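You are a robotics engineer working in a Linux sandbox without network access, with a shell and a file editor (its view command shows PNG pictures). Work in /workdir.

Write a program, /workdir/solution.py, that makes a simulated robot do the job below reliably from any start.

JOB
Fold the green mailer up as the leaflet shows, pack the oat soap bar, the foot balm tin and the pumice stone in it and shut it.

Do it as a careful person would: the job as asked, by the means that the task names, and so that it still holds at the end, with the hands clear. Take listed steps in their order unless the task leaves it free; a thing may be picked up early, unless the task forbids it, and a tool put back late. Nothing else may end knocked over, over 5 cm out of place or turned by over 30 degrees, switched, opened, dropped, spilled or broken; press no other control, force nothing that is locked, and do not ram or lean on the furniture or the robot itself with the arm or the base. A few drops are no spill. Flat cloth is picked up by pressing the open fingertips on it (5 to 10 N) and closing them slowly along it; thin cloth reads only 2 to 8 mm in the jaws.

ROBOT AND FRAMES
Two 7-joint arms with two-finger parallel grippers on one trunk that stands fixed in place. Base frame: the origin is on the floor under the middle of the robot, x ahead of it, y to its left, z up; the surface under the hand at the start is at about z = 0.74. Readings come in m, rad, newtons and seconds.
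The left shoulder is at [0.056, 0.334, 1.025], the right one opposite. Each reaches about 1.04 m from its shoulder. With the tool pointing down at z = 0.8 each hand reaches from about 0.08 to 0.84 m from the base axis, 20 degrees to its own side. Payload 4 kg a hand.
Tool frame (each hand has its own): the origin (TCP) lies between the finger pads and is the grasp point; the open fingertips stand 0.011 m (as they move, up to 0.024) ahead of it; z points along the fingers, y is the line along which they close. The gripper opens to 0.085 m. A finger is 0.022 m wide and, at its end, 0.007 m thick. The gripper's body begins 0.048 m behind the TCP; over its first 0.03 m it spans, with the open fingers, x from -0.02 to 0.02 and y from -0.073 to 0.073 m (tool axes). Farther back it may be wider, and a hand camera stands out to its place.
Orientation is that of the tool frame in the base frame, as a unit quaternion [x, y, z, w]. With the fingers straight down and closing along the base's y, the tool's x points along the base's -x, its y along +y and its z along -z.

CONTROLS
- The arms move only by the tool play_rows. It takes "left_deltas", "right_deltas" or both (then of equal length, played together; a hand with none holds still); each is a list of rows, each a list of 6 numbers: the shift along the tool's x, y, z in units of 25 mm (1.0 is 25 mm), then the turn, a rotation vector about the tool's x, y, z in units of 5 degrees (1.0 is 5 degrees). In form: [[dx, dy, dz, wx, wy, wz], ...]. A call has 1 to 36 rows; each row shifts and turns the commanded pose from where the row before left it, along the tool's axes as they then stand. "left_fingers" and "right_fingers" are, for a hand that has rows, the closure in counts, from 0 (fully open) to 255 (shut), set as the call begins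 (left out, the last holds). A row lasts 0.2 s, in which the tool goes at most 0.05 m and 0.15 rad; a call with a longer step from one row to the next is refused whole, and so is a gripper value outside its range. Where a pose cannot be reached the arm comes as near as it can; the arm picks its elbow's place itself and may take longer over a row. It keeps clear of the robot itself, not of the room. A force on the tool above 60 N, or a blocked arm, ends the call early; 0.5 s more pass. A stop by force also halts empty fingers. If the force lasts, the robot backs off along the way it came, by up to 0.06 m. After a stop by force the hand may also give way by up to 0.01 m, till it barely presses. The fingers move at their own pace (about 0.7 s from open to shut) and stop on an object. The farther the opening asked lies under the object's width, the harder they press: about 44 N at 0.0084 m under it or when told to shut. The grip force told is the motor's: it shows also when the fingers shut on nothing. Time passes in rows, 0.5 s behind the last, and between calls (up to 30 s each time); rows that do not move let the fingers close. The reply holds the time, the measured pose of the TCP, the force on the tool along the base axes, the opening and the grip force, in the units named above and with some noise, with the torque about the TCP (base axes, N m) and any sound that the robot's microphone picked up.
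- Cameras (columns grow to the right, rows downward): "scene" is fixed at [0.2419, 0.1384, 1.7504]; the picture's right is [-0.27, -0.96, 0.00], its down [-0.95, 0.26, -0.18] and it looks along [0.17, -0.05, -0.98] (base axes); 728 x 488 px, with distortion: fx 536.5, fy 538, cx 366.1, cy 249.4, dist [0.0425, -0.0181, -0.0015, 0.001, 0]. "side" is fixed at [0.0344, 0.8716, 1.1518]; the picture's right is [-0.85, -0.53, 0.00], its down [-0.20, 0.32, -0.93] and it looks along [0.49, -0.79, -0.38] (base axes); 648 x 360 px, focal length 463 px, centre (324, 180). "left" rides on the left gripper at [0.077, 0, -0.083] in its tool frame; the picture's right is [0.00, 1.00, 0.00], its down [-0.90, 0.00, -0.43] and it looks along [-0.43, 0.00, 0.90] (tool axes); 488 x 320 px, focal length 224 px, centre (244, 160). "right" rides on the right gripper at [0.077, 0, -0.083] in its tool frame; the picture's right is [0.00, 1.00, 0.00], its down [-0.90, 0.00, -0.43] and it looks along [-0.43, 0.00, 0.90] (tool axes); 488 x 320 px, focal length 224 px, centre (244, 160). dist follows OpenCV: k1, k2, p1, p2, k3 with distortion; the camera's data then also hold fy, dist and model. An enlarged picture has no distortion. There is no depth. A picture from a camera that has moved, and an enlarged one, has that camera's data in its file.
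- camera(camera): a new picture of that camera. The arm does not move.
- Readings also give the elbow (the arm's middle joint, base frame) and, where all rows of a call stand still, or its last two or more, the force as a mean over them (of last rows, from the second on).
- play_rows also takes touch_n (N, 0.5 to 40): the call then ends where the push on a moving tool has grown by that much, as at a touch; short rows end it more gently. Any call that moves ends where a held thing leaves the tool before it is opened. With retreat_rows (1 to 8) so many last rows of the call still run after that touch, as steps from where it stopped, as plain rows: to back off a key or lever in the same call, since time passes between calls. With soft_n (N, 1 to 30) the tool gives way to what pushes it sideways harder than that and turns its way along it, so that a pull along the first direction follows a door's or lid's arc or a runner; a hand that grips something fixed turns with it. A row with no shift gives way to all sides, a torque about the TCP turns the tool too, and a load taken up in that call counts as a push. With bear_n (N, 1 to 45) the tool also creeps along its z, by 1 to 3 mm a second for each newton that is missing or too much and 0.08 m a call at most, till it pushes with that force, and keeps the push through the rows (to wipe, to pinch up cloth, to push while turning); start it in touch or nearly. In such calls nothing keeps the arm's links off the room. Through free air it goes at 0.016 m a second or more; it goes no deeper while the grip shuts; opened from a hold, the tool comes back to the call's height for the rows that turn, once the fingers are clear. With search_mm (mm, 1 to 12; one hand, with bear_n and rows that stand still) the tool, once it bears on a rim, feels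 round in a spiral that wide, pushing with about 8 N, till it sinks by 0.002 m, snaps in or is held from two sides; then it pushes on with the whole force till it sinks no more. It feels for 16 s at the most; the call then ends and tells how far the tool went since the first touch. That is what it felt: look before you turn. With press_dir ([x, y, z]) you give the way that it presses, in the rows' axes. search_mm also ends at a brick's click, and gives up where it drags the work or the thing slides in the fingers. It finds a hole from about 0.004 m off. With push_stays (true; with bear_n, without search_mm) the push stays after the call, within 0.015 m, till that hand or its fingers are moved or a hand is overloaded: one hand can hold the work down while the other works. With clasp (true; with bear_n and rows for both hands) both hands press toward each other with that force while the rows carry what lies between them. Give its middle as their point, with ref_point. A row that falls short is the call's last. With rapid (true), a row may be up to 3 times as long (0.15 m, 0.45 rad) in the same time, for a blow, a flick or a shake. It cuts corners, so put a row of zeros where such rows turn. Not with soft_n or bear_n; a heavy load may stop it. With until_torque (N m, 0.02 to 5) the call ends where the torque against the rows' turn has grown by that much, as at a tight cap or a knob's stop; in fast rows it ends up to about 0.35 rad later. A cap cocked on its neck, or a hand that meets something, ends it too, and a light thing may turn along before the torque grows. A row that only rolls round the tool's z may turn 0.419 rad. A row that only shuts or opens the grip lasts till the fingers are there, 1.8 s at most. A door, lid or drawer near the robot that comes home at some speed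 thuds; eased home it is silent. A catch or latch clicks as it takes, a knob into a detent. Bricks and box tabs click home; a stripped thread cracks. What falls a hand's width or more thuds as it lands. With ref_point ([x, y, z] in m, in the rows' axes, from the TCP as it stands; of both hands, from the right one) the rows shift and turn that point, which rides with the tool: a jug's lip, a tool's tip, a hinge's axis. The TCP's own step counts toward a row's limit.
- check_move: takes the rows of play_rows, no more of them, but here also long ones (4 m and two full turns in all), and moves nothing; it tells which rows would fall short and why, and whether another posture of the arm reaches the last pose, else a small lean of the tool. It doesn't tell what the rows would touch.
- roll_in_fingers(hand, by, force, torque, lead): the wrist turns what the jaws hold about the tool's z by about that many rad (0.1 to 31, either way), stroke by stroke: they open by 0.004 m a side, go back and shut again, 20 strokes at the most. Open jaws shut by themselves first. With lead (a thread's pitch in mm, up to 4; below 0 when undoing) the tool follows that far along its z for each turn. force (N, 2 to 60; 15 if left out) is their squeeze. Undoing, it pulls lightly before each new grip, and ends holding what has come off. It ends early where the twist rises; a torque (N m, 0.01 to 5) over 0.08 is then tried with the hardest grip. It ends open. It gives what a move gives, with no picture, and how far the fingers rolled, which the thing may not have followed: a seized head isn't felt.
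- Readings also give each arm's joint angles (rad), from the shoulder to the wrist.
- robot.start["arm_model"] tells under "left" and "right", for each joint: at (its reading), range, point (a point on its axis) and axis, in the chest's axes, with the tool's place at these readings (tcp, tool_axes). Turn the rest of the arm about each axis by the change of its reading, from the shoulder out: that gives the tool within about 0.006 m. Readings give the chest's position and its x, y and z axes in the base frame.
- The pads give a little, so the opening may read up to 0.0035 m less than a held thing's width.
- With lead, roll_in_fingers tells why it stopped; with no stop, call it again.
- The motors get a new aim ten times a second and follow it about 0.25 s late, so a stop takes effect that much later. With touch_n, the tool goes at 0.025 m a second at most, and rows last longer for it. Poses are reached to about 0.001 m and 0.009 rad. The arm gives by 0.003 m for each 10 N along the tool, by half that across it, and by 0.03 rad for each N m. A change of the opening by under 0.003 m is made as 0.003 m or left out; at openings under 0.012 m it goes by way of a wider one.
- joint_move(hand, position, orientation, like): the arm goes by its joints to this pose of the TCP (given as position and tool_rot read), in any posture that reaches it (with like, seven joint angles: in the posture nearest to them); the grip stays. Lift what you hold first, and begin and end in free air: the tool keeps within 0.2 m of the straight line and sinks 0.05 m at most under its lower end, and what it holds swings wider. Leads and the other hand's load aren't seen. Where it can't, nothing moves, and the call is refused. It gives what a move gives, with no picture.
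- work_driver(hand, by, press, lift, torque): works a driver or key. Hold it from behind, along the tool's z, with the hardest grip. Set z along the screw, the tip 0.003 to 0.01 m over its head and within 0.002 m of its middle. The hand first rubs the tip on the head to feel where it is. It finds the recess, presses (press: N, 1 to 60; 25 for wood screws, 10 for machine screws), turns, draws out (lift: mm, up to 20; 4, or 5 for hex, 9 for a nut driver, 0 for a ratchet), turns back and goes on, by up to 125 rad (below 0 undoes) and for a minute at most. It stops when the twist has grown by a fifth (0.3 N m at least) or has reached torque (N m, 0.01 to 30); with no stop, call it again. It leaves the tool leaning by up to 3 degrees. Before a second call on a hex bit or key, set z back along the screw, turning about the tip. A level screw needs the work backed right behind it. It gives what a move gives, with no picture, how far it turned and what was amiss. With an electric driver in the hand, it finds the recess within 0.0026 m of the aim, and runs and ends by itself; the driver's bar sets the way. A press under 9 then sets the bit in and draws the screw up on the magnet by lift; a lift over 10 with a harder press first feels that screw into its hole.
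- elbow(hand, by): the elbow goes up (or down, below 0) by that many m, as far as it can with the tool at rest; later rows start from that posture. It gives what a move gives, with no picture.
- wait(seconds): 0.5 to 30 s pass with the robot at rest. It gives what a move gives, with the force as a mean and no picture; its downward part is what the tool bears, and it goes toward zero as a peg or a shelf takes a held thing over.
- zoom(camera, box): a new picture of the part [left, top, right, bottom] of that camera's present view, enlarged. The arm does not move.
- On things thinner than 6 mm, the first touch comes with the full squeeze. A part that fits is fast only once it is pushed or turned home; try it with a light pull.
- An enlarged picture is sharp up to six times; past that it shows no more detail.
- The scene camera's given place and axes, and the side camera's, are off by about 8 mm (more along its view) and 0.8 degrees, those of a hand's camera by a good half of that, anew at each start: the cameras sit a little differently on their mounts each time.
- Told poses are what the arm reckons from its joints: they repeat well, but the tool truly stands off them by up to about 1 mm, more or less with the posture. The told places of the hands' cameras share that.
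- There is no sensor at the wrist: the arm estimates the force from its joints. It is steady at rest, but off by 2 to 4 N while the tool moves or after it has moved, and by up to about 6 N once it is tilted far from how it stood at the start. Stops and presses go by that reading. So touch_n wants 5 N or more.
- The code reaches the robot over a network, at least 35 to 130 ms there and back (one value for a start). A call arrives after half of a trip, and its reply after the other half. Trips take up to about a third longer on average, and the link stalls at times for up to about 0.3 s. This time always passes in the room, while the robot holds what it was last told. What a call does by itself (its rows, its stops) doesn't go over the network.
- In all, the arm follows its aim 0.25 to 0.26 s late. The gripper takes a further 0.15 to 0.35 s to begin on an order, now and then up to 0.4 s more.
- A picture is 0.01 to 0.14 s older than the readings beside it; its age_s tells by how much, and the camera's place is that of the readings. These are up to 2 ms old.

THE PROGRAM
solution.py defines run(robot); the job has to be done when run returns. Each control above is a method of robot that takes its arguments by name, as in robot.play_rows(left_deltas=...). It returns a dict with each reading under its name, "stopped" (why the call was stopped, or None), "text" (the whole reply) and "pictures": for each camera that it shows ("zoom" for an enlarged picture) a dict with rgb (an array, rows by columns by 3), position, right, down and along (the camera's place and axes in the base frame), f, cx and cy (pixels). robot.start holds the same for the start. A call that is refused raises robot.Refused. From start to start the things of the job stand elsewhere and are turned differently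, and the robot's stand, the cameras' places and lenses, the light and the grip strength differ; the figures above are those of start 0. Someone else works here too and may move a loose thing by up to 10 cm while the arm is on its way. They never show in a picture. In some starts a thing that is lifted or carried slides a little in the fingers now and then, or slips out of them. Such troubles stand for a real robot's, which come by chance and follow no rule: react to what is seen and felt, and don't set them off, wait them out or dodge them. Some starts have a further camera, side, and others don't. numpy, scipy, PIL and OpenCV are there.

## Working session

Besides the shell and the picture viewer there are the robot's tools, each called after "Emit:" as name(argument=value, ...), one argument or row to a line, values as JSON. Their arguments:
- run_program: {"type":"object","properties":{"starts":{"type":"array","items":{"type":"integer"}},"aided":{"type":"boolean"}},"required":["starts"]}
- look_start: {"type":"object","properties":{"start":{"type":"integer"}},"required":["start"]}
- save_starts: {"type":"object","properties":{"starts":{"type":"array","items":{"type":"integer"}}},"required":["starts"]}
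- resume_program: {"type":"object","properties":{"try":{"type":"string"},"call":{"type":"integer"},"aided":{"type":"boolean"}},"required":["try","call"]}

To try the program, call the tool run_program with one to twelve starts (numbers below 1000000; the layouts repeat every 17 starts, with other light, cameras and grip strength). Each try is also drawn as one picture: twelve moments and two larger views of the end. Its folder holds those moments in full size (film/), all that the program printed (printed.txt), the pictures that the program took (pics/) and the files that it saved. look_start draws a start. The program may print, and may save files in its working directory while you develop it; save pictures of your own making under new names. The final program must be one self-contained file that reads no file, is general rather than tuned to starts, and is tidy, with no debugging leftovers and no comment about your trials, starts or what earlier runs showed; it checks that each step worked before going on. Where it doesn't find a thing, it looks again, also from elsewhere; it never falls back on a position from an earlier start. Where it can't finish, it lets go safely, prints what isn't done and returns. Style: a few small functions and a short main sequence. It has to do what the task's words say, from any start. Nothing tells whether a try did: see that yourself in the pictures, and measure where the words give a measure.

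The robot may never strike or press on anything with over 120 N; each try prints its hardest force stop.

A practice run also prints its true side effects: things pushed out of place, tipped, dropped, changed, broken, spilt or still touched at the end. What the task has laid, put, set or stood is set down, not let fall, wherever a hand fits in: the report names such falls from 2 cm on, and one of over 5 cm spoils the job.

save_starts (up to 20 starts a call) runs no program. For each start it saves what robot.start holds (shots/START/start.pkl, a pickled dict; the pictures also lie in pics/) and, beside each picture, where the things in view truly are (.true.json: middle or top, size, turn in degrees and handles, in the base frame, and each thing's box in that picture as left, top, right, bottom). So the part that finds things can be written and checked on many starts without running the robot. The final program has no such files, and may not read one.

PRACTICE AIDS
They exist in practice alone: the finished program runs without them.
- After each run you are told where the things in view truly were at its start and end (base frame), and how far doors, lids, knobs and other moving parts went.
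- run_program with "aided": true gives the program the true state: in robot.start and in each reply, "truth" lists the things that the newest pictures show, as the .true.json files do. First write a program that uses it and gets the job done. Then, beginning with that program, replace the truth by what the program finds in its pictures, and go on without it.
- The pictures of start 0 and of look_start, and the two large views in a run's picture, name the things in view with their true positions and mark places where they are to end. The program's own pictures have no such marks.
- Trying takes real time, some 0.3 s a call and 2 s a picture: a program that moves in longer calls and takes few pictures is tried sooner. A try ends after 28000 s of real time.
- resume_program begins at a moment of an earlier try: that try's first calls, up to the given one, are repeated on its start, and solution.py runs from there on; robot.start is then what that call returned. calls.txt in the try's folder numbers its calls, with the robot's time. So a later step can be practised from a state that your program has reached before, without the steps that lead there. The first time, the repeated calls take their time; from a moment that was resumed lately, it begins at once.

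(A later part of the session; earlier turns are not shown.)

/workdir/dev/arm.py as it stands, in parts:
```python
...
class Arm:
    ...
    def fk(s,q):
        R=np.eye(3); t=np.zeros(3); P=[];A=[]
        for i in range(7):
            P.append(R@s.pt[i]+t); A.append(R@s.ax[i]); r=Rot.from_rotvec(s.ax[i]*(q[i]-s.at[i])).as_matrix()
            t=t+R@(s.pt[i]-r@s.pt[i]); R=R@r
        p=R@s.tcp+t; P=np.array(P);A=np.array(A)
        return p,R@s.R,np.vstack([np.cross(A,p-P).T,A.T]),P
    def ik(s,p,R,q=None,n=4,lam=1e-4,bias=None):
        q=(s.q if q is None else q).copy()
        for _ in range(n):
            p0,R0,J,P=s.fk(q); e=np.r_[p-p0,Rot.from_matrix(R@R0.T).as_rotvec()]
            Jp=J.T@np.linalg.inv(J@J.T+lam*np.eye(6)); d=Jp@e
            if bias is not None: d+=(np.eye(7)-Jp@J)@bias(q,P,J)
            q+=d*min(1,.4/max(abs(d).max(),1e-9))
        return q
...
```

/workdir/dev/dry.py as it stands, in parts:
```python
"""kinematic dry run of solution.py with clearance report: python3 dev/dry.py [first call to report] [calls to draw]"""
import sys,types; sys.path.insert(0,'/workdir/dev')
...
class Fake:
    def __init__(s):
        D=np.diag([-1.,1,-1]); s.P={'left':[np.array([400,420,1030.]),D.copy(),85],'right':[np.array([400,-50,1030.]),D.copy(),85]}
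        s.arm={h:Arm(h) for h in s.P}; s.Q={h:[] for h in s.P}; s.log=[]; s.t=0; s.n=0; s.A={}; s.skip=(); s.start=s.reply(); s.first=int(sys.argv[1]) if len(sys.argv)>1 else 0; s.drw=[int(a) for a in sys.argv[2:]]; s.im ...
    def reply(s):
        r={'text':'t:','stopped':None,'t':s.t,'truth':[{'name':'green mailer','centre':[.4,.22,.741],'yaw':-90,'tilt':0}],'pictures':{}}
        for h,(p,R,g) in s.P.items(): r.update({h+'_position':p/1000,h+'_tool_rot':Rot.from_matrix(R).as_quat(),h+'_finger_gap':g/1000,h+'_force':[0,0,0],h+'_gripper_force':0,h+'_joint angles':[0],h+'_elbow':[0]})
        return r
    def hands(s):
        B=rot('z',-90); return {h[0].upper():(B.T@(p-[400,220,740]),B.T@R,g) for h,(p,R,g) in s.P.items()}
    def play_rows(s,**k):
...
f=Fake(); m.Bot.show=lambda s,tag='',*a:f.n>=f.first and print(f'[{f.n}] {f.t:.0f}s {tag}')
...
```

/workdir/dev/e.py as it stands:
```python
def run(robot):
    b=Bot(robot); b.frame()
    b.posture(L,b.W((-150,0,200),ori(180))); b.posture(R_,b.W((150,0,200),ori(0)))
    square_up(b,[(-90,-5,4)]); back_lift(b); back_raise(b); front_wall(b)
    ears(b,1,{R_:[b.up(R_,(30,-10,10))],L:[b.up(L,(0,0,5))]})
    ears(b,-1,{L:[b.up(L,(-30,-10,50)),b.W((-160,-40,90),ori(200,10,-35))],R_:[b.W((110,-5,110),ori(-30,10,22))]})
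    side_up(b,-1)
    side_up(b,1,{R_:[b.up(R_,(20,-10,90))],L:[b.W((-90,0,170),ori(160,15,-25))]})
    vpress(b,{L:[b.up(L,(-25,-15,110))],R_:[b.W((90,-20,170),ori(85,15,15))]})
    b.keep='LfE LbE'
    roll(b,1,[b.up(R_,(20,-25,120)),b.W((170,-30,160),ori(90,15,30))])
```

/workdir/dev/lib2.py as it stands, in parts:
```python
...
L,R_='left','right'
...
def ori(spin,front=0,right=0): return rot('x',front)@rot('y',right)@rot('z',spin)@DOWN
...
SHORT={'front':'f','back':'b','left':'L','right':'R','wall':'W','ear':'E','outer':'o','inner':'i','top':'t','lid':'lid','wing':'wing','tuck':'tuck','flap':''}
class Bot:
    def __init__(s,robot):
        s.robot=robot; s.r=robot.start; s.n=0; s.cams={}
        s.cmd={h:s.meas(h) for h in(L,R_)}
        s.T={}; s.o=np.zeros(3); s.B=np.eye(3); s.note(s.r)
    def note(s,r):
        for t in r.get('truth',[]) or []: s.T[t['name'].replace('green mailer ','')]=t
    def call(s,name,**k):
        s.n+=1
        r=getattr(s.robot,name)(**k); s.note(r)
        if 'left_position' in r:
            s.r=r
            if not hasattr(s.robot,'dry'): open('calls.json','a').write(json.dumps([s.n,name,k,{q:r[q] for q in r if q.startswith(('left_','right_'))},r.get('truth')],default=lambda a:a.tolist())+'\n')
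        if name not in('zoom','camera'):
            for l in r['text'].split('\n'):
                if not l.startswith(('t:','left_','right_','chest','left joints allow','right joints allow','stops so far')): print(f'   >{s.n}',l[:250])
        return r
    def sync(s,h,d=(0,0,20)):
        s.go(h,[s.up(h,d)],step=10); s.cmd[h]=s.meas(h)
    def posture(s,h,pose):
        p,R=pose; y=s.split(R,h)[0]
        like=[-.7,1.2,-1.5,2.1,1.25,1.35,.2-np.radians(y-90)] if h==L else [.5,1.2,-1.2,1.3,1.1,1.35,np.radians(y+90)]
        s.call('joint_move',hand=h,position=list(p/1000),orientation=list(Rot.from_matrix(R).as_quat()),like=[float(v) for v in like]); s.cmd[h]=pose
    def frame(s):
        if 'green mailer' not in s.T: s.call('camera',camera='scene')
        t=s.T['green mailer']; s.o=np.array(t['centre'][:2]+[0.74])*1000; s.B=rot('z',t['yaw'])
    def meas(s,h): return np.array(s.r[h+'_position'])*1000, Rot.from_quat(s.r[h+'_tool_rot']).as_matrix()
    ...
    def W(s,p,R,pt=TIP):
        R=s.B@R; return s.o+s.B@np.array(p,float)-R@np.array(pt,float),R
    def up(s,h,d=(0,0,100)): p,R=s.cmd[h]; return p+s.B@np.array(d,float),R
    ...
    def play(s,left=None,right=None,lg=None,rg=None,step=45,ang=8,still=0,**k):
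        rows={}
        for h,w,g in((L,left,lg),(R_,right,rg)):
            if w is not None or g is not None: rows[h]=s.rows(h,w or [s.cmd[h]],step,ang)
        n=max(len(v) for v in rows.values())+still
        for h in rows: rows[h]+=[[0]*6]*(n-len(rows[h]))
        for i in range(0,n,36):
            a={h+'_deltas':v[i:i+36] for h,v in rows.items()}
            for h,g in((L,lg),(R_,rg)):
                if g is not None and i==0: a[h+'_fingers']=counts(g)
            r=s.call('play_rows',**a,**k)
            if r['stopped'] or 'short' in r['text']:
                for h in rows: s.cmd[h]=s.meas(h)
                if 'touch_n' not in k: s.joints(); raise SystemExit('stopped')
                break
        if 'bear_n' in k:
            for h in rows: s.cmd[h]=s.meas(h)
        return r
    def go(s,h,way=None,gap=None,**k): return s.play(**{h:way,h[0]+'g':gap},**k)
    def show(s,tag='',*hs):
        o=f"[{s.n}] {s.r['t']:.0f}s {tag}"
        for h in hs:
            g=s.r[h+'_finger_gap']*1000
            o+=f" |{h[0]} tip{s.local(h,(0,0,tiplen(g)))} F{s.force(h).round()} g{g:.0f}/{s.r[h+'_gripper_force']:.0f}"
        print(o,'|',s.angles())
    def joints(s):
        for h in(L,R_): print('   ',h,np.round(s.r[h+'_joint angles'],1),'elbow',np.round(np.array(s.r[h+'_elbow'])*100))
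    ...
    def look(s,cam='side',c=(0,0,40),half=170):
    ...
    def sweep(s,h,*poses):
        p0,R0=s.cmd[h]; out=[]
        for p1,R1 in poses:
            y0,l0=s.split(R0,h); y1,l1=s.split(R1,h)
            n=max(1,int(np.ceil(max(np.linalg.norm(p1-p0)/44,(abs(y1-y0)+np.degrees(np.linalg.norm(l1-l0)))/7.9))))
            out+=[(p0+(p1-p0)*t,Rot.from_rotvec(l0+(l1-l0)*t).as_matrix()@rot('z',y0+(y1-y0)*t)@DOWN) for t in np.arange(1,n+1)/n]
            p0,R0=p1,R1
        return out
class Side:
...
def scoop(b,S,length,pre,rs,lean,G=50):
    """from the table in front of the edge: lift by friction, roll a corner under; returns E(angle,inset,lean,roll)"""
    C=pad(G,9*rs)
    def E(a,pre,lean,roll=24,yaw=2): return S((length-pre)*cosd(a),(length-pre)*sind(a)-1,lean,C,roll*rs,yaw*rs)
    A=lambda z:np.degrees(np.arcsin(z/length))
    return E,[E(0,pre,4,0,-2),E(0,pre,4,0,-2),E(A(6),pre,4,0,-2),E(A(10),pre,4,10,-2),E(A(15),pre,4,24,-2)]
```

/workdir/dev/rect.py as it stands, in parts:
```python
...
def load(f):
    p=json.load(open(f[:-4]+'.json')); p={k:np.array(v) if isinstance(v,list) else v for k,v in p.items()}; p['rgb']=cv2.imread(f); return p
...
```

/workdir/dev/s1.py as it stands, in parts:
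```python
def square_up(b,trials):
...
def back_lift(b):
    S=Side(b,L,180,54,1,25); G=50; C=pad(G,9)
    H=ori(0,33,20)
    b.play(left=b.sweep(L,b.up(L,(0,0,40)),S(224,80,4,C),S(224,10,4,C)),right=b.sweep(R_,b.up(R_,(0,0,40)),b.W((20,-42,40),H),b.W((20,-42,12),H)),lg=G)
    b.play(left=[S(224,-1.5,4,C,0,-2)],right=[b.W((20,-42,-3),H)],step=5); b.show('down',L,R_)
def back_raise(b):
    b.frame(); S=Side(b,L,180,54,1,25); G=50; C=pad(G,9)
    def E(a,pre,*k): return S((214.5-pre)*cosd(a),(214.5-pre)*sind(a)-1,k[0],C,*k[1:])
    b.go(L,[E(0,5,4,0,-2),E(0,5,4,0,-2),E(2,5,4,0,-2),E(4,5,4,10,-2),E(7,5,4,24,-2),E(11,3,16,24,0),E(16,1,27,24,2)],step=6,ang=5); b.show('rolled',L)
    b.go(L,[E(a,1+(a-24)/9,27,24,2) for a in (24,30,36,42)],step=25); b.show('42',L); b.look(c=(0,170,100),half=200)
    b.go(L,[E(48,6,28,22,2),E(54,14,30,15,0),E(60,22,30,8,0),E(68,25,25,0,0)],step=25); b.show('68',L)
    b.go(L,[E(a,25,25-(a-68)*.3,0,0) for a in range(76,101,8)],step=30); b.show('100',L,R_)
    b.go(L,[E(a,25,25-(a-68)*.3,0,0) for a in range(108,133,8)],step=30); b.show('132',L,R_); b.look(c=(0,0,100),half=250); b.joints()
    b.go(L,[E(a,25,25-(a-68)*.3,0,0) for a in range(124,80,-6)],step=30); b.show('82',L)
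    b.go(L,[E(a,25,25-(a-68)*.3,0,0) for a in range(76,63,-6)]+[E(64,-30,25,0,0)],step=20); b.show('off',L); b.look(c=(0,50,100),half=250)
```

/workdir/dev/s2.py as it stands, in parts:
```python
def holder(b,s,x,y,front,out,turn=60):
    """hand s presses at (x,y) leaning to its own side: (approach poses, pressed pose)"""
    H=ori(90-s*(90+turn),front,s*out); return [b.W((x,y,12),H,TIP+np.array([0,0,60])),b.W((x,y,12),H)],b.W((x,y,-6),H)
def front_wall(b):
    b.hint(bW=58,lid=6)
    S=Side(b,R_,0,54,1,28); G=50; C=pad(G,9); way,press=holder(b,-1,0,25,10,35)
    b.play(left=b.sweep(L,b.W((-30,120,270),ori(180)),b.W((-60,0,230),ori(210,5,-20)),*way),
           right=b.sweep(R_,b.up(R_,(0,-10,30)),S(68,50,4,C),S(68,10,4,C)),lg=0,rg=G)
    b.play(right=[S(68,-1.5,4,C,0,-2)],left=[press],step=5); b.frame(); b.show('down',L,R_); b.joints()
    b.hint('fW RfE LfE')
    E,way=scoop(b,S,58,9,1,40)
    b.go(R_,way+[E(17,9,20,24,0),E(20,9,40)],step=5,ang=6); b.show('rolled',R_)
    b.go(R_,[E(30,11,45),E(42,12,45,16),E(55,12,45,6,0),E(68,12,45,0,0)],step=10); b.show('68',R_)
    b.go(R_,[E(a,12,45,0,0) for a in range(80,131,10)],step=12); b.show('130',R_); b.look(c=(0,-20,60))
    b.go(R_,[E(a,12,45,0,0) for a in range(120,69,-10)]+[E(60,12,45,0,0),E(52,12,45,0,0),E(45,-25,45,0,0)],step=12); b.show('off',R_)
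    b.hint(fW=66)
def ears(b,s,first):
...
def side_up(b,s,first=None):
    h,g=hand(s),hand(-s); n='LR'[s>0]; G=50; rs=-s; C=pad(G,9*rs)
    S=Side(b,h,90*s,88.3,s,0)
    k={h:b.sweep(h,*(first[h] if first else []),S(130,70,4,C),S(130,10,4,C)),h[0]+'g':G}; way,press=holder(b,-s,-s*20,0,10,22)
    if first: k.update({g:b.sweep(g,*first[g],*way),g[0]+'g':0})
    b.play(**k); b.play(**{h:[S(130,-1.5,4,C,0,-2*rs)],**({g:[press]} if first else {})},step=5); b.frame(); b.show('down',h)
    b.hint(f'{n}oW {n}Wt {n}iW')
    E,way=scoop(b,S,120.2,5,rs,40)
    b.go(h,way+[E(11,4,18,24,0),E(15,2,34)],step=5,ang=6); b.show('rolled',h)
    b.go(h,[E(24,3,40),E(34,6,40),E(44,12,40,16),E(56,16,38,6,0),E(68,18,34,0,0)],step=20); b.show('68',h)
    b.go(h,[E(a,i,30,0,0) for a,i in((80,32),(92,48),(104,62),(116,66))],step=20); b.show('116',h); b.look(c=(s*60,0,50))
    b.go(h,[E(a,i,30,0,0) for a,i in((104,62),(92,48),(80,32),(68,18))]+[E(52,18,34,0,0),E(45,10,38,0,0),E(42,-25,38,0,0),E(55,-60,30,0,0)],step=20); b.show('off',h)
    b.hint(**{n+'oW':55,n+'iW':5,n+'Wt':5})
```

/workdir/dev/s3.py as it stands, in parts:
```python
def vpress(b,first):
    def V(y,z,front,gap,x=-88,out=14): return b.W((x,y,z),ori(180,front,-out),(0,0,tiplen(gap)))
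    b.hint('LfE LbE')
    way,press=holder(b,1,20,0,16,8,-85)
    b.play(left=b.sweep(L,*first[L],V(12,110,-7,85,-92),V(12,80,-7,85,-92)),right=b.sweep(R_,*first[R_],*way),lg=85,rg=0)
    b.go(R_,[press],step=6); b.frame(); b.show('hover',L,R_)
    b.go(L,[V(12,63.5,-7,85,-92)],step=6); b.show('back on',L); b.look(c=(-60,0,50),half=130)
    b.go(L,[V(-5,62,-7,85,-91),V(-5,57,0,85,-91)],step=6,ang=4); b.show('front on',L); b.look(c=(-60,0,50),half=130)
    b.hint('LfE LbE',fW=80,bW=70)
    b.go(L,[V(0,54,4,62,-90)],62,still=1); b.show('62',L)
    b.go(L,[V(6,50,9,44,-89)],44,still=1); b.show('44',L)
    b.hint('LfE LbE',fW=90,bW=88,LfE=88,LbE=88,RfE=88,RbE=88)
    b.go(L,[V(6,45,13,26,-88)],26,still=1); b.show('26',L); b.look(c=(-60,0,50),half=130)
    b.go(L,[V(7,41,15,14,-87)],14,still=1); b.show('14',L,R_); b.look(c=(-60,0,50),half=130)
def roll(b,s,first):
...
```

View /workdir/dev/maps.png

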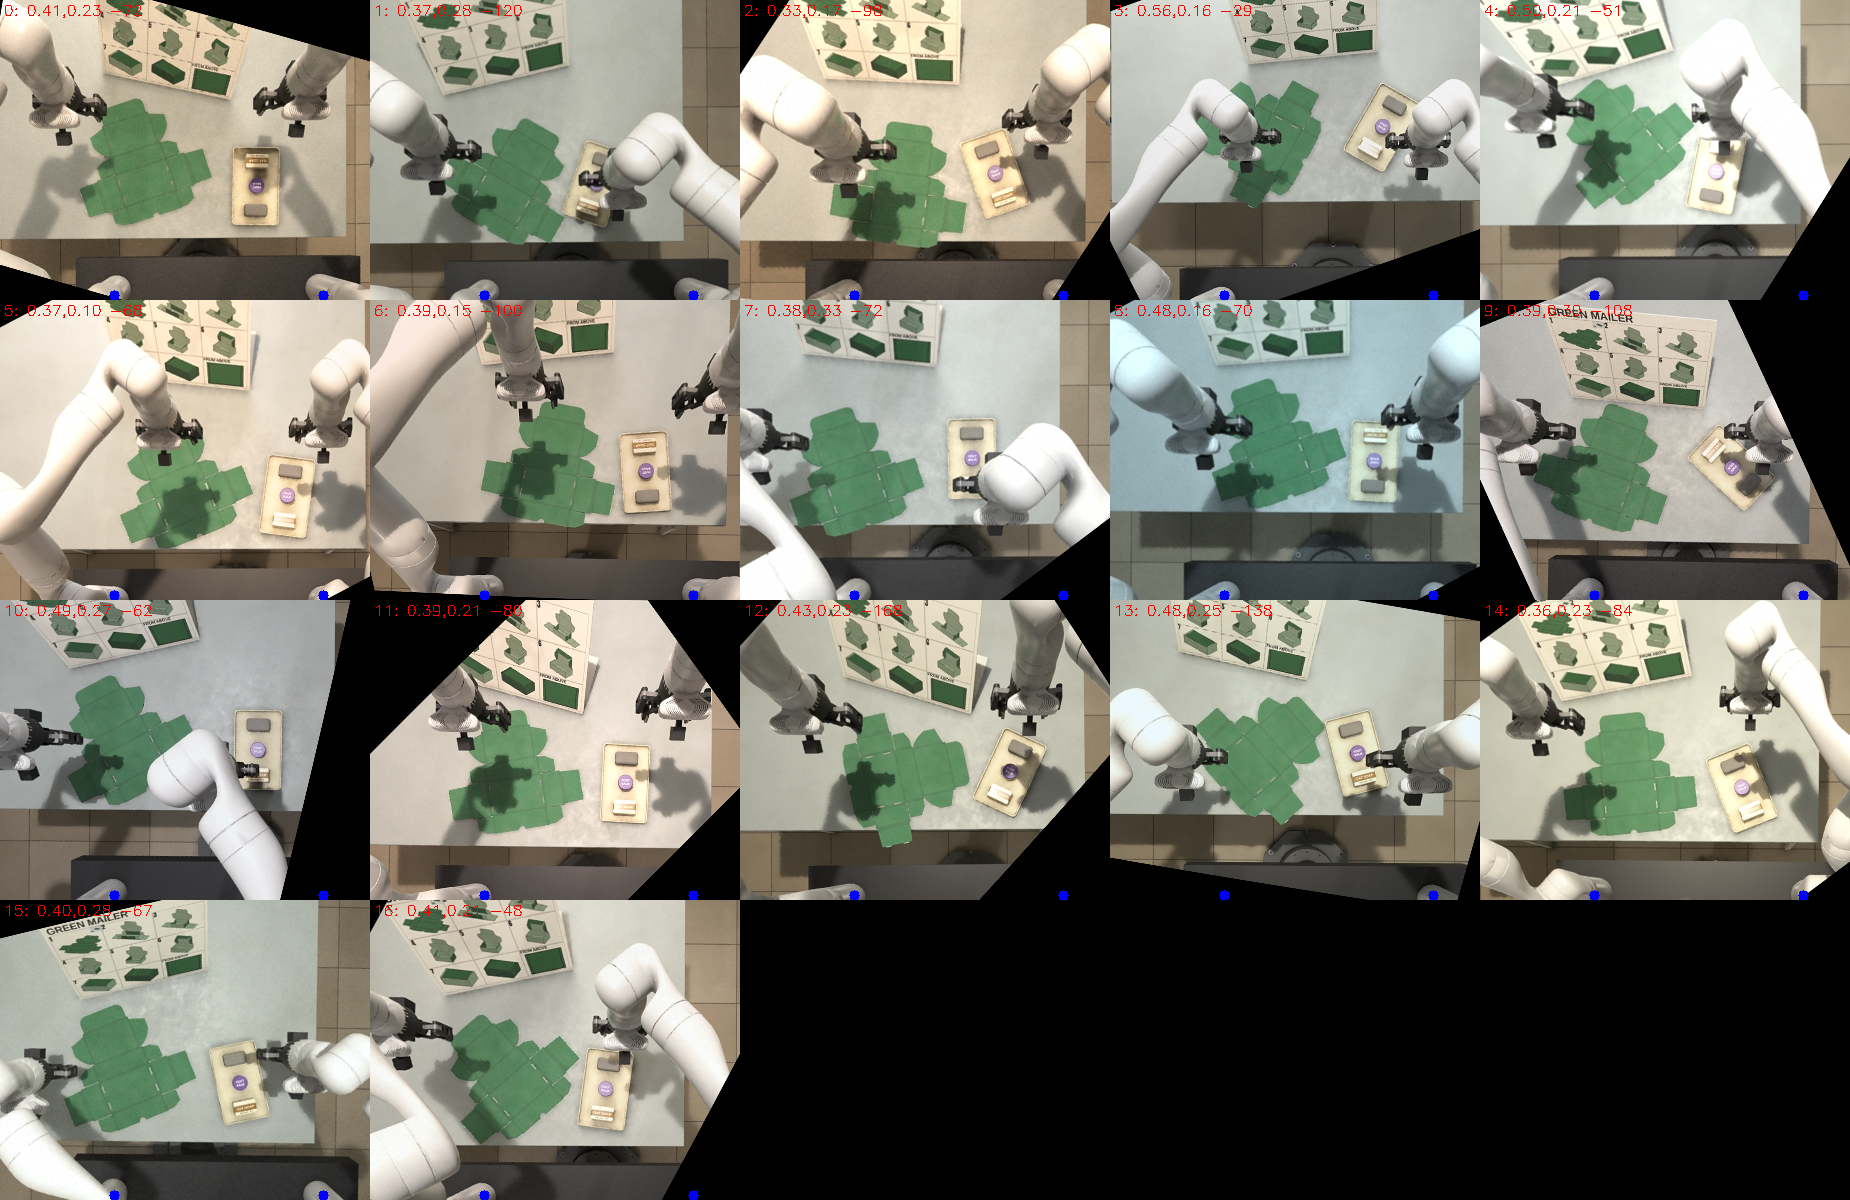

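```bash
cd /workdir; cat dev/maps.py; python3 - <<'E'
import json
for i in range(17):
    T={}
    for c in('scene','left','right','side'):
        try:
            d=json.load(open(f'shots/{i}/pics/000_{c}.true.json'))
        except Exception as e: continue
        for t in (d if isinstance(d,list) else d.get('things',d)): T[t['name']]=t
    print(i,*[f"{n[:8]} {T[n]['centre'][:2]} {T[n].get('yaw')}" for n in T if n in('green mailer','gift tray') or 'leaf' in n])
E
```

```text
import json,pickle,glob,numpy as np,cv2
ims=[]
for s in range(17):
    st=pickle.load(open(f'shots/{s}/start.pkl','rb')); p=st['pictures']['scene']
    T={}
    for f in glob.glob(f'shots/{s}/pics/*.true.json'):
        for t in json.load(open(f))['things']: T[t['name']]=t
    k=3.2
    X,Y=np.meshgrid(1.0-np.arange(300)*k/1000,0.7-np.arange(370)*k/1000,indexing='ij')
    P=np.stack([X,Y,np.full_like(X,0.74)],-1)-np.array(p['position'])
    z=P@np.array(p['along']); u=P@np.array(p['right'])/z; v=P@np.array(p['down'])/z
    d=p.get('dist',[0]*5); r2=u*u+v*v; g=1+d[0]*r2+d[1]*r2*r2
    im=cv2.remap(p['rgb'],(u*g*p['f']+p['cx']).astype('f4'),(v*g*p.get('fy',p['f'])+p['cy']).astype('f4'),1)[:,:,::-1].copy()
    m=T['green mailer']
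    cv2.putText(im,f"{s}: {m['centre'][0]:.2f},{m['centre'][1]:.2f} {m['yaw']:.0f}",(3,15),0,0.5,(0,0,255),1)
    for y in(.334,-.334): cv2.circle(im,(int((0.7-y)*1000/k),int((1-.056)*1000/k)),5,(255,0,0),-1)
    ims.append(im); print(s,m['centre'],m['yaw'],T.get('gift tray',{}).get('centre'),T.get('gift tray',{}).get('yaw'),[n for n in T if 'mailer' not in n])
ims+= [np.zeros_like(ims[0])]*3
cv2.imwrite('dev/maps.png',np.vstack([np.hstack(ims[i:i+5]) for i in range(0,20,5)]))
0 green ma [0.405, 0.232] -72.0 gift tra [0.391, -0.122] 89.0
1 green ma [0.368, 0.275] -120.0 gift tra [0.413, -0.032] -109.0
2 green ma [0.327, 0.173] -98.0 gift tra [0.437, -0.129] -71.0
3 green ma [0.559, 0.158] -29.0
4 green ma [0.497, 0.214] -51.0 gift tra [0.443, -0.048] 79.0
5 green ma [0.368, 0.102] -68.0 gift tra [0.391, -0.218] -98.0
6 green ma [0.388, 0.148] -100.0 gift tra [0.438, -0.16] 95.0
7 green ma [0.377, 0.326] -72.0
8 green ma [0.476, 0.163] -70.0 gift tra [0.485, -0.135] 87.0
9 green ma [0.391, 0.302] -108.0 gift tra [0.466, -0.113] 138.0
10 green ma [0.488, 0.269] -62.0
11 green ma [0.39, 0.211] -80.0
12 green ma [0.434, 0.226] -168.0 gift tra [0.455, -0.176] -115.0
13 green ma [0.481, 0.254] -138.0 gift tra [0.522, -0.088] -75.0
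14 green ma [0.361, 0.229] -84.0 gift tra [0.393, -0.125] -68.0
15 green ma [0.396, 0.28] -67.0 gift tra [0.421, -0.069] -77.0
16 green ma [0.405, 0.209] -48.0 gift tra [0.408, -0.065] -97.0
```

```bash
cd /workdir; python3 - <<'E'
s=open('dev/s2.py').read()
s=s.replace("E,way=scoop(b,S,120.2,5,rs,40)","E,way=scoop(b,S,120.2,6,rs,40)")
s=s.replace("[E(11,4,18,24,0),E(15,2,34)]","[E(11,6,18,24,0),E(15,6,34)]").replace("[E(24,3,40),E(34,6,40),E(44,12,40,16),E(56,16,38,6,0),E(68,18,34,0,0)]","[E(23,10,40),E(33,14,40),E(44,17,40,16),E(56,18,38,6,0),E(68,20,34,0,0)]")
s=s.replace("    b.play(left=b.sweep(L,b.W((-30,120,270)","    b.play(left=b.sweep(L,b.W((-30,120,270)")
open('dev/s2.py','w').write(s)
s=open('dev/s1.py').read()
s=s.replace("; b.look(c=(0,170,100),half=200)","").replace("; b.look(c=(0,0,100),half=250); b.joints()","").replace("; b.look(c=(0,50,100),half=250)","")
s+='''def slide_back(b):
    b.play(right=[b.up(R_,(0,42,0))],left=[b.up(L,(0,42,30))],step=12); b.frame(); b.show('slid',R_)
'''
open('dev/s1.py','w').write(s)
s=open('dev/s3.py').read()
s=s.replace("""    way,press=holder(b,1,20,0,16,8,-85)
    b.play(left=b.sweep(L,*first[L],V(12,110,-7,85,-92),V(12,80,-7,85,-92)),right=b.sweep(R_,*first[R_],*way),lg=85,rg=0)
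    b.go(R_,[press],step=6); b.frame(); b.show('hover',L,R_)""","""    b.go(L,b.sweep(L,*first[L])); b.frame()
    b.go(L,b.sweep(L,V(12,110,-7,85,-92),V(12,80,-7,85,-92)),85); b.show('hover',L,R_)""")
s=s.replace("b.show('back on',L); b.look(c=(-60,0,50),half=130)","b.show('back on',L)").replace("b.show('front on',L); b.look(c=(-60,0,50),half=130)","b.show('front on',L)").replace("b.show('26',L); b.look(c=(-60,0,50),half=130)","b.show('26',L)")
s=s.replace("V(7,41,15,14,-87)","V(8,38,15,14,-87)")
open('dev/s3.py','w').write(s)
s=open('dev/e.py').read()
s=s.replace("back_raise(b); front_wall(b)","back_raise(b); slide_back(b); front_wall(b)").replace("[(-90,-5,4)]","[(-97,-5,4)]").replace("roll(b,1,[b.up(R_,(20,-25,120)),b.W((170,-30,160),ori(90,15,30))])","roll(b,1,[])")
open('dev/e.py','w').write(s)
s=open('dev/dry.py').read()
s=s.replace("'centre':[.4,.22,.741]","'centre':[s.x/1000,.22,.741]").replace("p-[400,220,740]","p-[s.x,220,740]").replace("s.log=[];","s.x=400; s.log=[];")
open('dev/dry.py','w').write(s)
s=open('dev/s1.py').read()
s=s.replace("    b.play(right=[b.up(R_,(0,42,0))]","    if hasattr(b.robot,'dry'): b.robot.x=442\n    b.play(right=[b.up(R_,(0,42,0))]")
open('dev/s1.py','w').write(s)
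E
cat dev/lib2.py dev/s1.py dev/s2.py dev/s3.py dev/e.py > solution.py; python3 dev/dry.py 15 | grep -v '^\['
```

```text
  call 15/5 rows: R.pad+/fW -1@0, R.pad-/fW -1@0, R.fing+/fW -1@0, R.fing-/fW -1@0
  call 17/4 rows: R.pad+/fW -1@2, R.fing+/fW 4@2
  call 23/3 rows: L.fing-/LoW 1@2, L.pad-/LoW 3@2
  call 28/9 rows: R.cam/Rlidwing -1@2
  call 29/9 rows: R.knuck-/RfE -0@2, R.fing+/bW 3@8, R.knuck+/lid -1@8
  call 32/3 rows: R.knuck+/RbE -1@2, R.link+/RfE 2@2
  call 34/9 rows: ** L.cam/R.base 16@8
  call 37/9 rows: L.cam/Llidwing -1@2
  call 38/9 rows: L.knuck+/LfE -0@2, ** L.cam/R.base 12@7, L.fing-/bW 3@8, L.knuck-/lid -1@8, ** L.cam/R.cam 9@8
  call 39/12 rows: ** L.cam/R.base 15@0
  call 41/3 rows: L.pad-/LiW -1@2, L.fing-/LiW 4@2
  call 47/4 rows: R.pad+/RiW -1@2, R.fing+/RiW 4@2, L.knuck-/LbE 4@3
  call 50/6 rows: ** L.knuck+/R.pad+ 19@5
  call 58/2 rows: L.knuck-/Llidwing -0@0
  call 59/2 rows: L.knuck-/Llidwing 1@0
  call 65/2 rows: R.pad-/RfE 3@0, R.pad-/RbE 3@0
  call 66/2 rows: R.pad-/RfE 3@0, R.pad-/RbE 3@0
  call 67/2 rows: R.pad-/RfE 3@0, R.pad-/RbE 3@0
  call 68/2 rows: R.pad-/RfE 2@0, R.pad-/RbE 2@0
  call 69/3 rows: R.pad+/RfE 4@0, R.pad-/RfE 1@0, R.link-/RfE 3@0, R.pad-/RbE 1@0
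  call 70/2 rows: R.pad+/RfE 4@0, R.pad-/RfE 1@0, R.link-/RfE 3@0, R.pad-/RbE 1@0
left min [-1.55, 0.85, -1.97, 0.4, 0.85, 0.2, -0.54, 0.89] 
   max [-0.05, 1.92, -0.8, 2.46, 1.88, 2.3, 2.55, 1.31] j6 min at 48.0 j6 max at 15.0 j4 max at 42.0
right min [-0.44, 1.06, -1.64, 1.16, 1.16, 0.69, -1.18, 1.05] 
   max [0.93, 1.51, -0.98, 2.31, 2.4, 1.65, 1.57, 1.24] j6 min at 24.0 j6 max at 22.0 j4 max at 49.0
```

Emit:
run_program(
  starts=[0],
  aided=true,
)

```text
start 0: the program crashed; ended at 43 s after 15 calls; force stops 0; side effects: gift mailer is still touched; picture: runs/021_start0/film.png
truly, at the start (base frame, m): green mailer middle [0.405, 0.232, 0.741], turned -72.0 degrees; oat soap bar middle [0.469, -0.124, 0.755], turned 89.0 degrees; green mailer inside top [0.409, 0.233, 0.743], turned -72.0 degrees; foot balm tin middle [0.391, -0.122, 0.754], turned 89.0 degrees; pumice stone middle [0.313, -0.12, 0.755], turned 89.0 degrees; green mailer left lid wing middle [0.533, 0.376, 0.741], turned to 0.0 degrees (shut 90.0, open 0.0); green mailer left back ear middle [0.45, 0.361, 0.741], turned to 0.0 degrees (shut 90.0, open 0.0); green mailer lid middle [0.562, 0.282, 0.741], turned to -0.0 degrees (shut 90.0, open 0.0); gift tray middle [0.391, -0.122, 0.746], turned 89.0 degrees; green mailer back wall middle [0.485, 0.258, 0.741], turned to -0.0 degrees (shut 90.0, open 0.0); green mailer tuck flap middle [0.636, 0.306, 0.741], turned to -0.0 degrees (shut 90.0, open 0.0); green mailer left outer wall middle [0.37, 0.344, 0.741], turned to -0.0 degrees (shut 90.0, open 0.0); green mailer left wall top middle [0.36, 0.375, 0.741], turned to 0.0 degrees (shut 90.0, open 0.0); green mailer right inner wall middle [0.461, 0.059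, 0.741], turned to 0.0 degrees (shut 90.0, open 0.0); green mailer left inner wall middle [0.35, 0.405, 0.741], turned to 0.0 degrees (shut 90.0, open 0.0); green mailer right lid wing middle [0.592, 0.189, 0.741], turned to 0.0 degrees (shut 90.0, open 0.0)
truly, at the end (base frame, m): green mailer middle [0.439, 0.229, 0.741], turned -90.0 degrees; oat soap bar middle [0.469, -0.124, 0.755], turned 89.0 degrees; green mailer inside top [0.443, 0.229, 0.743], turned -90.0 degrees; foot balm tin middle [0.391, -0.122, 0.754], turned 89.0 degrees; pumice stone middle [0.313, -0.12, 0.755], turned 89.0 degrees; green mailer front wall middle [0.356, 0.228, 0.742], turned to 0.8 degrees (shut 90.0, open 0.0); green mailer right front ear middle [0.358, 0.12, 0.742], turned to 0.0 degrees (shut 90.0, open 0.0); green mailer right outer wall middle [0.44, 0.112, 0.742], turned to 0.0 degrees (shut 90.0, open 0.0); green mailer tuck flap middle [0.602, 0.23, 0.894], turned to 1.4 degrees (shut 90.0, open 0.0); green mailer back wall middle [0.511, 0.23, 0.765], turned to 52.1 degrees (shut 90.0, open 0.0); green mailer right wall top middle [0.44, 0.079, 0.742], turned to 0.2 degrees (shut 90.0, open 0.0); green mailer left front ear middle [0.357, 0.337, 0.742], turned to 0.0 degrees (shut 90.0, open 0.0); green mailer right back ear middle [0.511, 0.121, 0.763], turned to 0.0 degrees (shut 90.0, open 0.0); green mailer left outer wall middle [0.438, 0.347, 0.742], turned to 0.1 degrees (shut 90.0, open 0.0); green mailer right inner wall middle [0.44, 0.047, 0.742], turned to -0.0 degrees (shut 90.0, open 0.0); green mailer lid middle [0.559, 0.23, 0.83], turned to 3.1 degrees (shut 90.0, open 0.0)
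truly, parts that move: green mailer left lid wing turns from 90 (shut) to 0 (open) degrees: 0 at the start, 0 to 0 on the way, 0 at the end; green mailer left back ear turns from 90 (shut) to 0 (open) degrees: 0 at the start, 0 to 0 on the way, 0 at the end; green mailer lid turns from 90 (shut) to 0 (open) degrees: -0 at the start, -0 to 16.2 on the way, 3.1 at the end; green mailer back wall turns from 90 (shut) to 0 (open) degrees: -0 at the start, -0 to 119.3 on the way, 52.1 at the end; green mailer tuck flap turns from 90 (shut) to 0 (open) degrees: -0 at the start, -0 to 10.3 on the way, 1.4 at the end; green mailer left outer wall turns from 90 (shut) to 0 (open) degrees: -0 at the start, -0 to 0.1 on the way, 0.1 at the end; green mailer left wall top turns from 90 (shut) to 0 (open) degrees: 0 at the start, 0 to 0.3 on the way, 0.3 at the end; green mailer right inner wall turns from 90 (shut) to 0 (open) degrees: 0 at the start, 0 to 0 on the way, -0 at the end
[5] 21s turned -72.0 to -97 z-5 v4 |l tip[-120.8    7.6    2.8] F[-4. -6. 18.] g0/34 |r tip[127.5 -15.3   2.7] F[ 1.  6. 13.] g0/34 | ![0. 0. 2.] -90
[7] 25s down |l tip[-34.9 253.2   1.7] F[-1.  2.  0.] g50/0 |r tip[ 18.6 -40.8   6.3] F[ 4. -1. 15.] g0/35 | ![-0. -1.  1.] -91
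[8] 30s rolled |l tip[-33.5 235.6  65.2] F[-3.  2. -1.] g50/2 | ![-1. -4.  1.] -91 bW=8 lid=8 tuck=2
[9] 32s 42 |l tip[-32.6 186.9 148.1] F[-2.  1. -3.] g50/0 | ![-1. -4.  2.] -91 bW=28 lid=16 tuck=5
[10] 33s 68 |l tip[-34.8 102.1 185. ] F[-1.  3. -1.] g50/1 | ![-1. -4.  2.] -91 bW=56 lid=15 tuck=4
[11] 35s 100 |l tip[-33.8  -3.1 192.2] F[-2.  2. -2.] g50/0 |r tip[ 18.3 -41.7   6.3] F[ 2. -3. 15.] g0/34 | ![-1. -3.  1.] -91 bW=90 lid=13 tuck=3
[12] 36s 132 |l tip[-33.7 -96.2 143.6] F[-2.  6.  2.] g50/3 |r tip[ 18.3 -41.7   6.5] F[ 2. -4. 15.] g0/35 | ![-1. -4.  2.] -91 tilt1 bW=119 lid=14 tuck=10
[13] 39s 82 |l tip[-33.4  57.1 195.7] F[-3. -1. -2.] g50/0 | ![-1. -3.  1.] -91 bW=77 lid=6 tuck=2
[14] 41s off |l tip[-33.7 138.2 230.3] F[-1.  1. -1.] g50/0 | ![-1. -3.  1.] -91 bW=56 lid=4 tuck=2
   >15 left hand out of reach, approached as far as the arm can: row 4 (row 4: joint 6 at its end (1 is at the shoulder); short by 0.008 m and 0.0 rad)
    left [ 0.1  0.9 -0.2  0.6  0.1  2.1  1.4] elbow [ 40.  31. 127.]
    right [ 0.6  1.2 -0.9  1.8  2.   1.1 -1. ] elbow [ 38. -11. 120.]
stopped
```

```bash
cd /workdir; ls runs/021_start0; cat > dev/cmp.py <<'E'
import sys,json; sys.path.insert(0,'/workdir/dev')
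from arm import *
np.set_printoptions(precision=2,suppress=True,linewidth=200)
C=[json.loads(l) for l in open(sys.argv[1])]
for h in('left','right'):
    a=Arm(h); prev=None; print(h)
    for n,name,k,r,_ in C:
        q=np.array(r[h+'_joint angles'])
        if prev is not None and h+'_deltas' in k:
            a.q=prev.copy(); p,R=a.fk(prev)[:2]
            for d in k[h+'_deltas']:
                p=p+R@np.array(d[:3])*.025; R=R@Rot.from_rotvec(np.radians(np.array(d[3:])*5)).as_matrix(); a.q=a.ik(p,R)
            print(n,len(k[h+'_deltas']),'real',q,'ez %.2f'%r[h+'_elbow'][2],'pinv ez %.2f'%a.fk(a.q)[3][3,2],'dq3 %.2f'%(q[2]-a.q[2]))
        elif name=='joint_move' and k['hand']==h: print(n,'jm',q,r[h+'_elbow'])
        prev=q
E
python3 dev/cmp.py runs/021_start0/calls.json; cat runs/021_start0/calls.txt | head -4
```

```text
calls.txt
film
film.png
pics
printed.txt
solution.py
1 7.6 s joint_move
2 14.1 s joint_move
3 17.3 s play_rows
4 18.5 s play_rowsTraceback (most recent call last):
  File "/workdir/dev/cmp.py", line 4, in <module>
    C=[json.loads(l) for l in open(sys.argv[1])]
                              ~~~~^^^^^^^^^^^^^
FileNotFoundError: [Errno 2] No such file or directory: 'runs/021_start0/calls.json'
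```

```bash
cd /workdir; python3 - <<'E'
s=open('dev/lib2.py').read()
s=s.replace("open('calls.json','a').write(json.dumps(","LOG.append(json.dumps(").replace("raise SystemExit('stopped')","raise Stop('stopped')")
s=s.replace("class Bot:","""LOG=[]
class Stop(Exception): pass
def run(robot):
    try: main(Bot(robot),hasattr(robot,'dry'))
    except Stop as e: print('STOP',e)
    finally:
        if LOG:
            with open('log.txt','w') as f: f.write(''.join(LOG))
class Bot:""")
s=s.replace("""    def sync(s,h,d=(0,0,20)):
        s.go(h,[s.up(h,d)],step=10); s.cmd[h]=s.meas(h)""","""    def restore(s,D):
        for h in D: s.cmd[h]=(np.array(D[h][0]),np.array(D[h][1]))""")
s=s.replace("r.get('truth')],default","r.get('truth'),s.cmd],default")
open('dev/lib2.py','w').write(s)
s=open('dev/s1.py').read()
s=s.replace("b.play(right=[b.up(R_,(0,42,0))],left=[b.up(L,(0,42,30))],step=12)","b.go(L,b.sweep(L,b.W((-30,150,275),ori(180)))); b.play(right=[b.up(R_,(0,42,0))],step=12)")
open('dev/s1.py','w').write(s)
open('dev/e.py','w').write('''def main(b,dry):
    b.frame()
    if dry:
        b.posture(L,b.W((-150,0,200),ori(180))); b.posture(R_,b.W((150,0,200),ori(0)))
        square_up(b,[(-97,-5,4)]); back_lift(b); back_raise(b)
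    else: p,R=b.cmd[R_]; b.cmd[R_]=(p+b.B@[1.5,-1,-9.3],R); print(b.r['text'])
    slide_back(b); front_wall(b)
    ears(b,1,{R_:[b.up(R_,(30,-10,10))],L:[b.up(L,(0,0,15))]})
    ears(b,-1,{L:[b.up(L,(-30,-10,50)),b.W((-160,-40,90),ori(200,10,-35))],R_:[b.W((110,-5,110),ori(-30,10,22))]})
    side_up(b,-1)
    side_up(b,1,{R_:[b.up(R_,(20,-10,90))],L:[b.W((-90,0,170),ori(160,15,-25))]})
    vpress(b,{L:[b.up(L,(-25,-15,110))]})
    b.keep='LfE LbE'
    roll(b,1,[])
''')
E
cat dev/lib2.py dev/s1.py dev/s2.py dev/s3.py dev/e.py > solution.py; python3 dev/dry.py 70 | tail -4
```

```text
left min [-1.01, 1.11, -1.37, 2.26, 1.5, 0.81, 0.35, 1.22] 
   max [-1.01, 1.11, -1.37, 2.26, 1.5, 0.81, 0.35, 1.22] j6 min at 71.0 j6 max at 70.0 j4 max at 70.0
right min [0.47, 1.22, -1.19, 1.43, 1.41, 1.32, 1.29, 1.17] 
   max [0.47, 1.22, -1.18, 1.44, 1.42, 1.33, 1.3, 1.18] j6 min at 71.0 j6 max at 70.0 j4 max at 71.0
```

Emit:
resume_program(
  try="runs/021_start0",
  call=14,
  aided=true,
)

```text
start 0: the program ran to its end; ended at 66 s after 8 calls; force stops 0; side effects: gift mailer right front ear is still touched; gift mailer right side is still touched; picture: runs/022_start0/film.png
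truly, at the start (base frame, m): green mailer middle [0.405, 0.232, 0.741], turned -72.0 degrees; oat soap bar middle [0.469, -0.124, 0.755], turned 89.0 degrees; green mailer inside top [0.409, 0.233, 0.743], turned -72.0 degrees; foot balm tin middle [0.391, -0.122, 0.754], turned 89.0 degrees; pumice stone middle [0.313, -0.12, 0.755], turned 89.0 degrees; green mailer left lid wing middle [0.533, 0.376, 0.741], turned to 0.0 degrees (shut 90.0, open 0.0); green mailer left back ear middle [0.45, 0.361, 0.741], turned to 0.0 degrees (shut 90.0, open 0.0); green mailer lid middle [0.562, 0.282, 0.741], turned to -0.0 degrees (shut 90.0, open 0.0); gift tray middle [0.391, -0.122, 0.746], turned 89.0 degrees; green mailer back wall middle [0.485, 0.258, 0.741], turned to -0.0 degrees (shut 90.0, open 0.0); green mailer tuck flap middle [0.636, 0.306, 0.741], turned to -0.0 degrees (shut 90.0, open 0.0); green mailer left outer wall middle [0.37, 0.344, 0.741], turned to -0.0 degrees (shut 90.0, open 0.0); green mailer left wall top middle [0.36, 0.375, 0.741], turned to 0.0 degrees (shut 90.0, open 0.0); green mailer right inner wall middle [0.461, 0.059, 0.741], turned to 0.0 degrees (shut 90.0, open 0.0); green mailer left inner wall middle [0.35, 0.405, 0.741], turned to 0.0 degrees (shut 90.0, open 0.0); green mailer right lid wing middle [0.592, 0.189, 0.741], turned to 0.0 degrees (shut 90.0, open 0.0)
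truly, at the end (base frame, m): green mailer middle [0.481, 0.18, 0.742], turned -160.0 degrees; oat soap bar middle [0.469, -0.124, 0.755], turned 89.0 degrees; green mailer inside top [0.483, 0.177, 0.743], turned -160.0 degrees; foot balm tin middle [0.391, -0.122, 0.754], turned 89.0 degrees; pumice stone middle [0.313, -0.12, 0.755], turned 89.0 degrees; green mailer right front ear middle [0.351, 0.22, 0.742], turned to -0.0 degrees (shut 90.0, open 0.0); green mailer left lid wing middle [0.621, 0.083, 0.813], turned to -1.5 degrees (shut 90.0, open 0.0); green mailer right outer wall middle [0.371, 0.14, 0.741], turned to -0.0 degrees (shut 90.0, open 0.0); green mailer right wall top middle [0.34, 0.129, 0.742], turned to 0.2 degrees (shut 90.0, open 0.0); green mailer left back ear middle [0.609, 0.147, 0.759], turned to -0.0 degrees (shut 90.0, open 0.0); green mailer right inner wall middle [0.311, 0.118, 0.742], turned to -0.0 degrees (shut 90.0, open 0.0); green mailer front wall middle [0.453, 0.258, 0.742], turned to 0.1 degrees (shut 90.0, open 0.0); green mailer right back ear middle [0.405, 0.072, 0.759], turned to 0.0 degrees (shut 90.0, open 0.0); mailer leaflet middle [0.813, 0.139, 0.873], turned -101.0 degrees; green mailer lid middle [0.529, 0.05, 0.813], turned to 1.5 degrees (shut 90.0, open 0.0); green mailer left wall top middle [0.622, 0.232, 0.742], turned to 0.3 degrees (shut 90.0, open 0.0)
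truly, parts that move: green mailer left lid wing turns from 90 (shut) to 0 (open) degrees: 0 at the start, -1.5 to 0 on the way, -1.5 at the end; green mailer left back ear turns from 90 (shut) to 0 (open) degrees: 0 at the start, -1.5 to 0 on the way, -0 at the end; green mailer lid turns from 90 (shut) to 0 (open) degrees: -0 at the start, -0 to 16.2 on the way, 1.5 at the end; green mailer back wall turns from 90 (shut) to 0 (open) degrees: -0 at the start, -0 to 119.3 on the way, 55.7 at the end; green mailer tuck flap turns from 90 (shut) to 0 (open) degrees: -0 at the start, -0 to 10.3 on the way, 1.4 at the end; green mailer left outer wall turns from 90 (shut) to 0 (open) degrees: -0 at the start, -0 to 0.3 on the way, 0.3 at the end; green mailer left wall top turns from 90 (shut) to 0 (open) degrees: 0 at the start, 0 to 0.3 on the way, 0.3 at the end; green mailer right inner wall turns from 90 (shut) to 0 (open) degrees: 0 at the start, 0 to 0 on the way, -0 at the end
[5] 54s turned -91.0 to -97 z-5 v4 |l tip[-124.7   -0.2    2.7] F[-3. -3. 19.] g0/34 |r tip[125.2  -7.5   2.9] F[-0.  7. 12.] g0/34 | ![0. 0. 2.] -94
[7] 58s down |l tip[-34.9 253.5   1.7] F[-2.  0.  0.] g50/0 |r tip[ 19.2 -42.    6.4] F[ 3. -2. 15.] g0/35 | ![-15.  68.   2.] -135 Llidwing=-1
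   >8 left hand out of reach, approached as far as the arm can: row 35 (row 35: joint 4 at its end (1 is at the shoulder); short by 0.005 m and 0.052 rad)
    left [ 0.2  1.5 -1.5  0.1  1.2  1.9  2. ] elbow [ 47.  25. 105.]
    right [ 0.6  1.3 -1.2  1.8  2.1  1.4 -1. ] elbow [ 39. -10. 114.]
STOP stopped
```

```bash
cd /workdir; sed -i "s/hasattr(robot,'dry')/'dry' in robot.start/; s/hasattr(s.robot,'dry')/'dry' in s.robot.start/; s/hasattr(b.robot,'dry')/'dry' in b.robot.start/" dev/lib2.py dev/s1.py dev/s2.py dev/s3.py dev/e.py; sed -i "s/s.start=s.reply();/s.start=dict(s.reply(),dry=1);/" dev/dry.py; grep -n "dry" dev/lib2.py dev/s1.py dev/s2.py dev/s3.py dev/e.py | cut -c1-160
cat dev/lib2.py dev/s1.py dev/s2.py dev/s3.py dev/e.py > solution.py; python3 dev/dry.py 70 | tail -4
```

```text
dev/lib2.py:18:    try: main(Bot(robot),'dry' in robot.start)
dev/lib2.py:35:            if not 'dry' in s.robot.start: LOG.append(json.dumps([s.n,name,k,{q:r[q] for q in r if q.startswith(('left_','right_'))},r.get('truth
dev/s1.py:31:    if 'dry' in b.robot.start: b.robot.x=442
dev/e.py:1:def main(b,dry):
dev/e.py:3:    if dry:
left min [-1.01, 1.11, -1.37, 2.26, 1.5, 0.81, 0.35, 1.22] 
   max [-1.01, 1.11, -1.37, 2.26, 1.5, 0.81, 0.35, 1.22] j6 min at 71.0 j6 max at 70.0 j4 max at 70.0
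right min [0.47, 1.22, -1.19, 1.43, 1.41, 1.32, 1.29, 1.17] 
   max [0.47, 1.22, -1.18, 1.44, 1.42, 1.33, 1.3, 1.18] j6 min at 71.0 j6 max at 70.0 j4 max at 71.0
```

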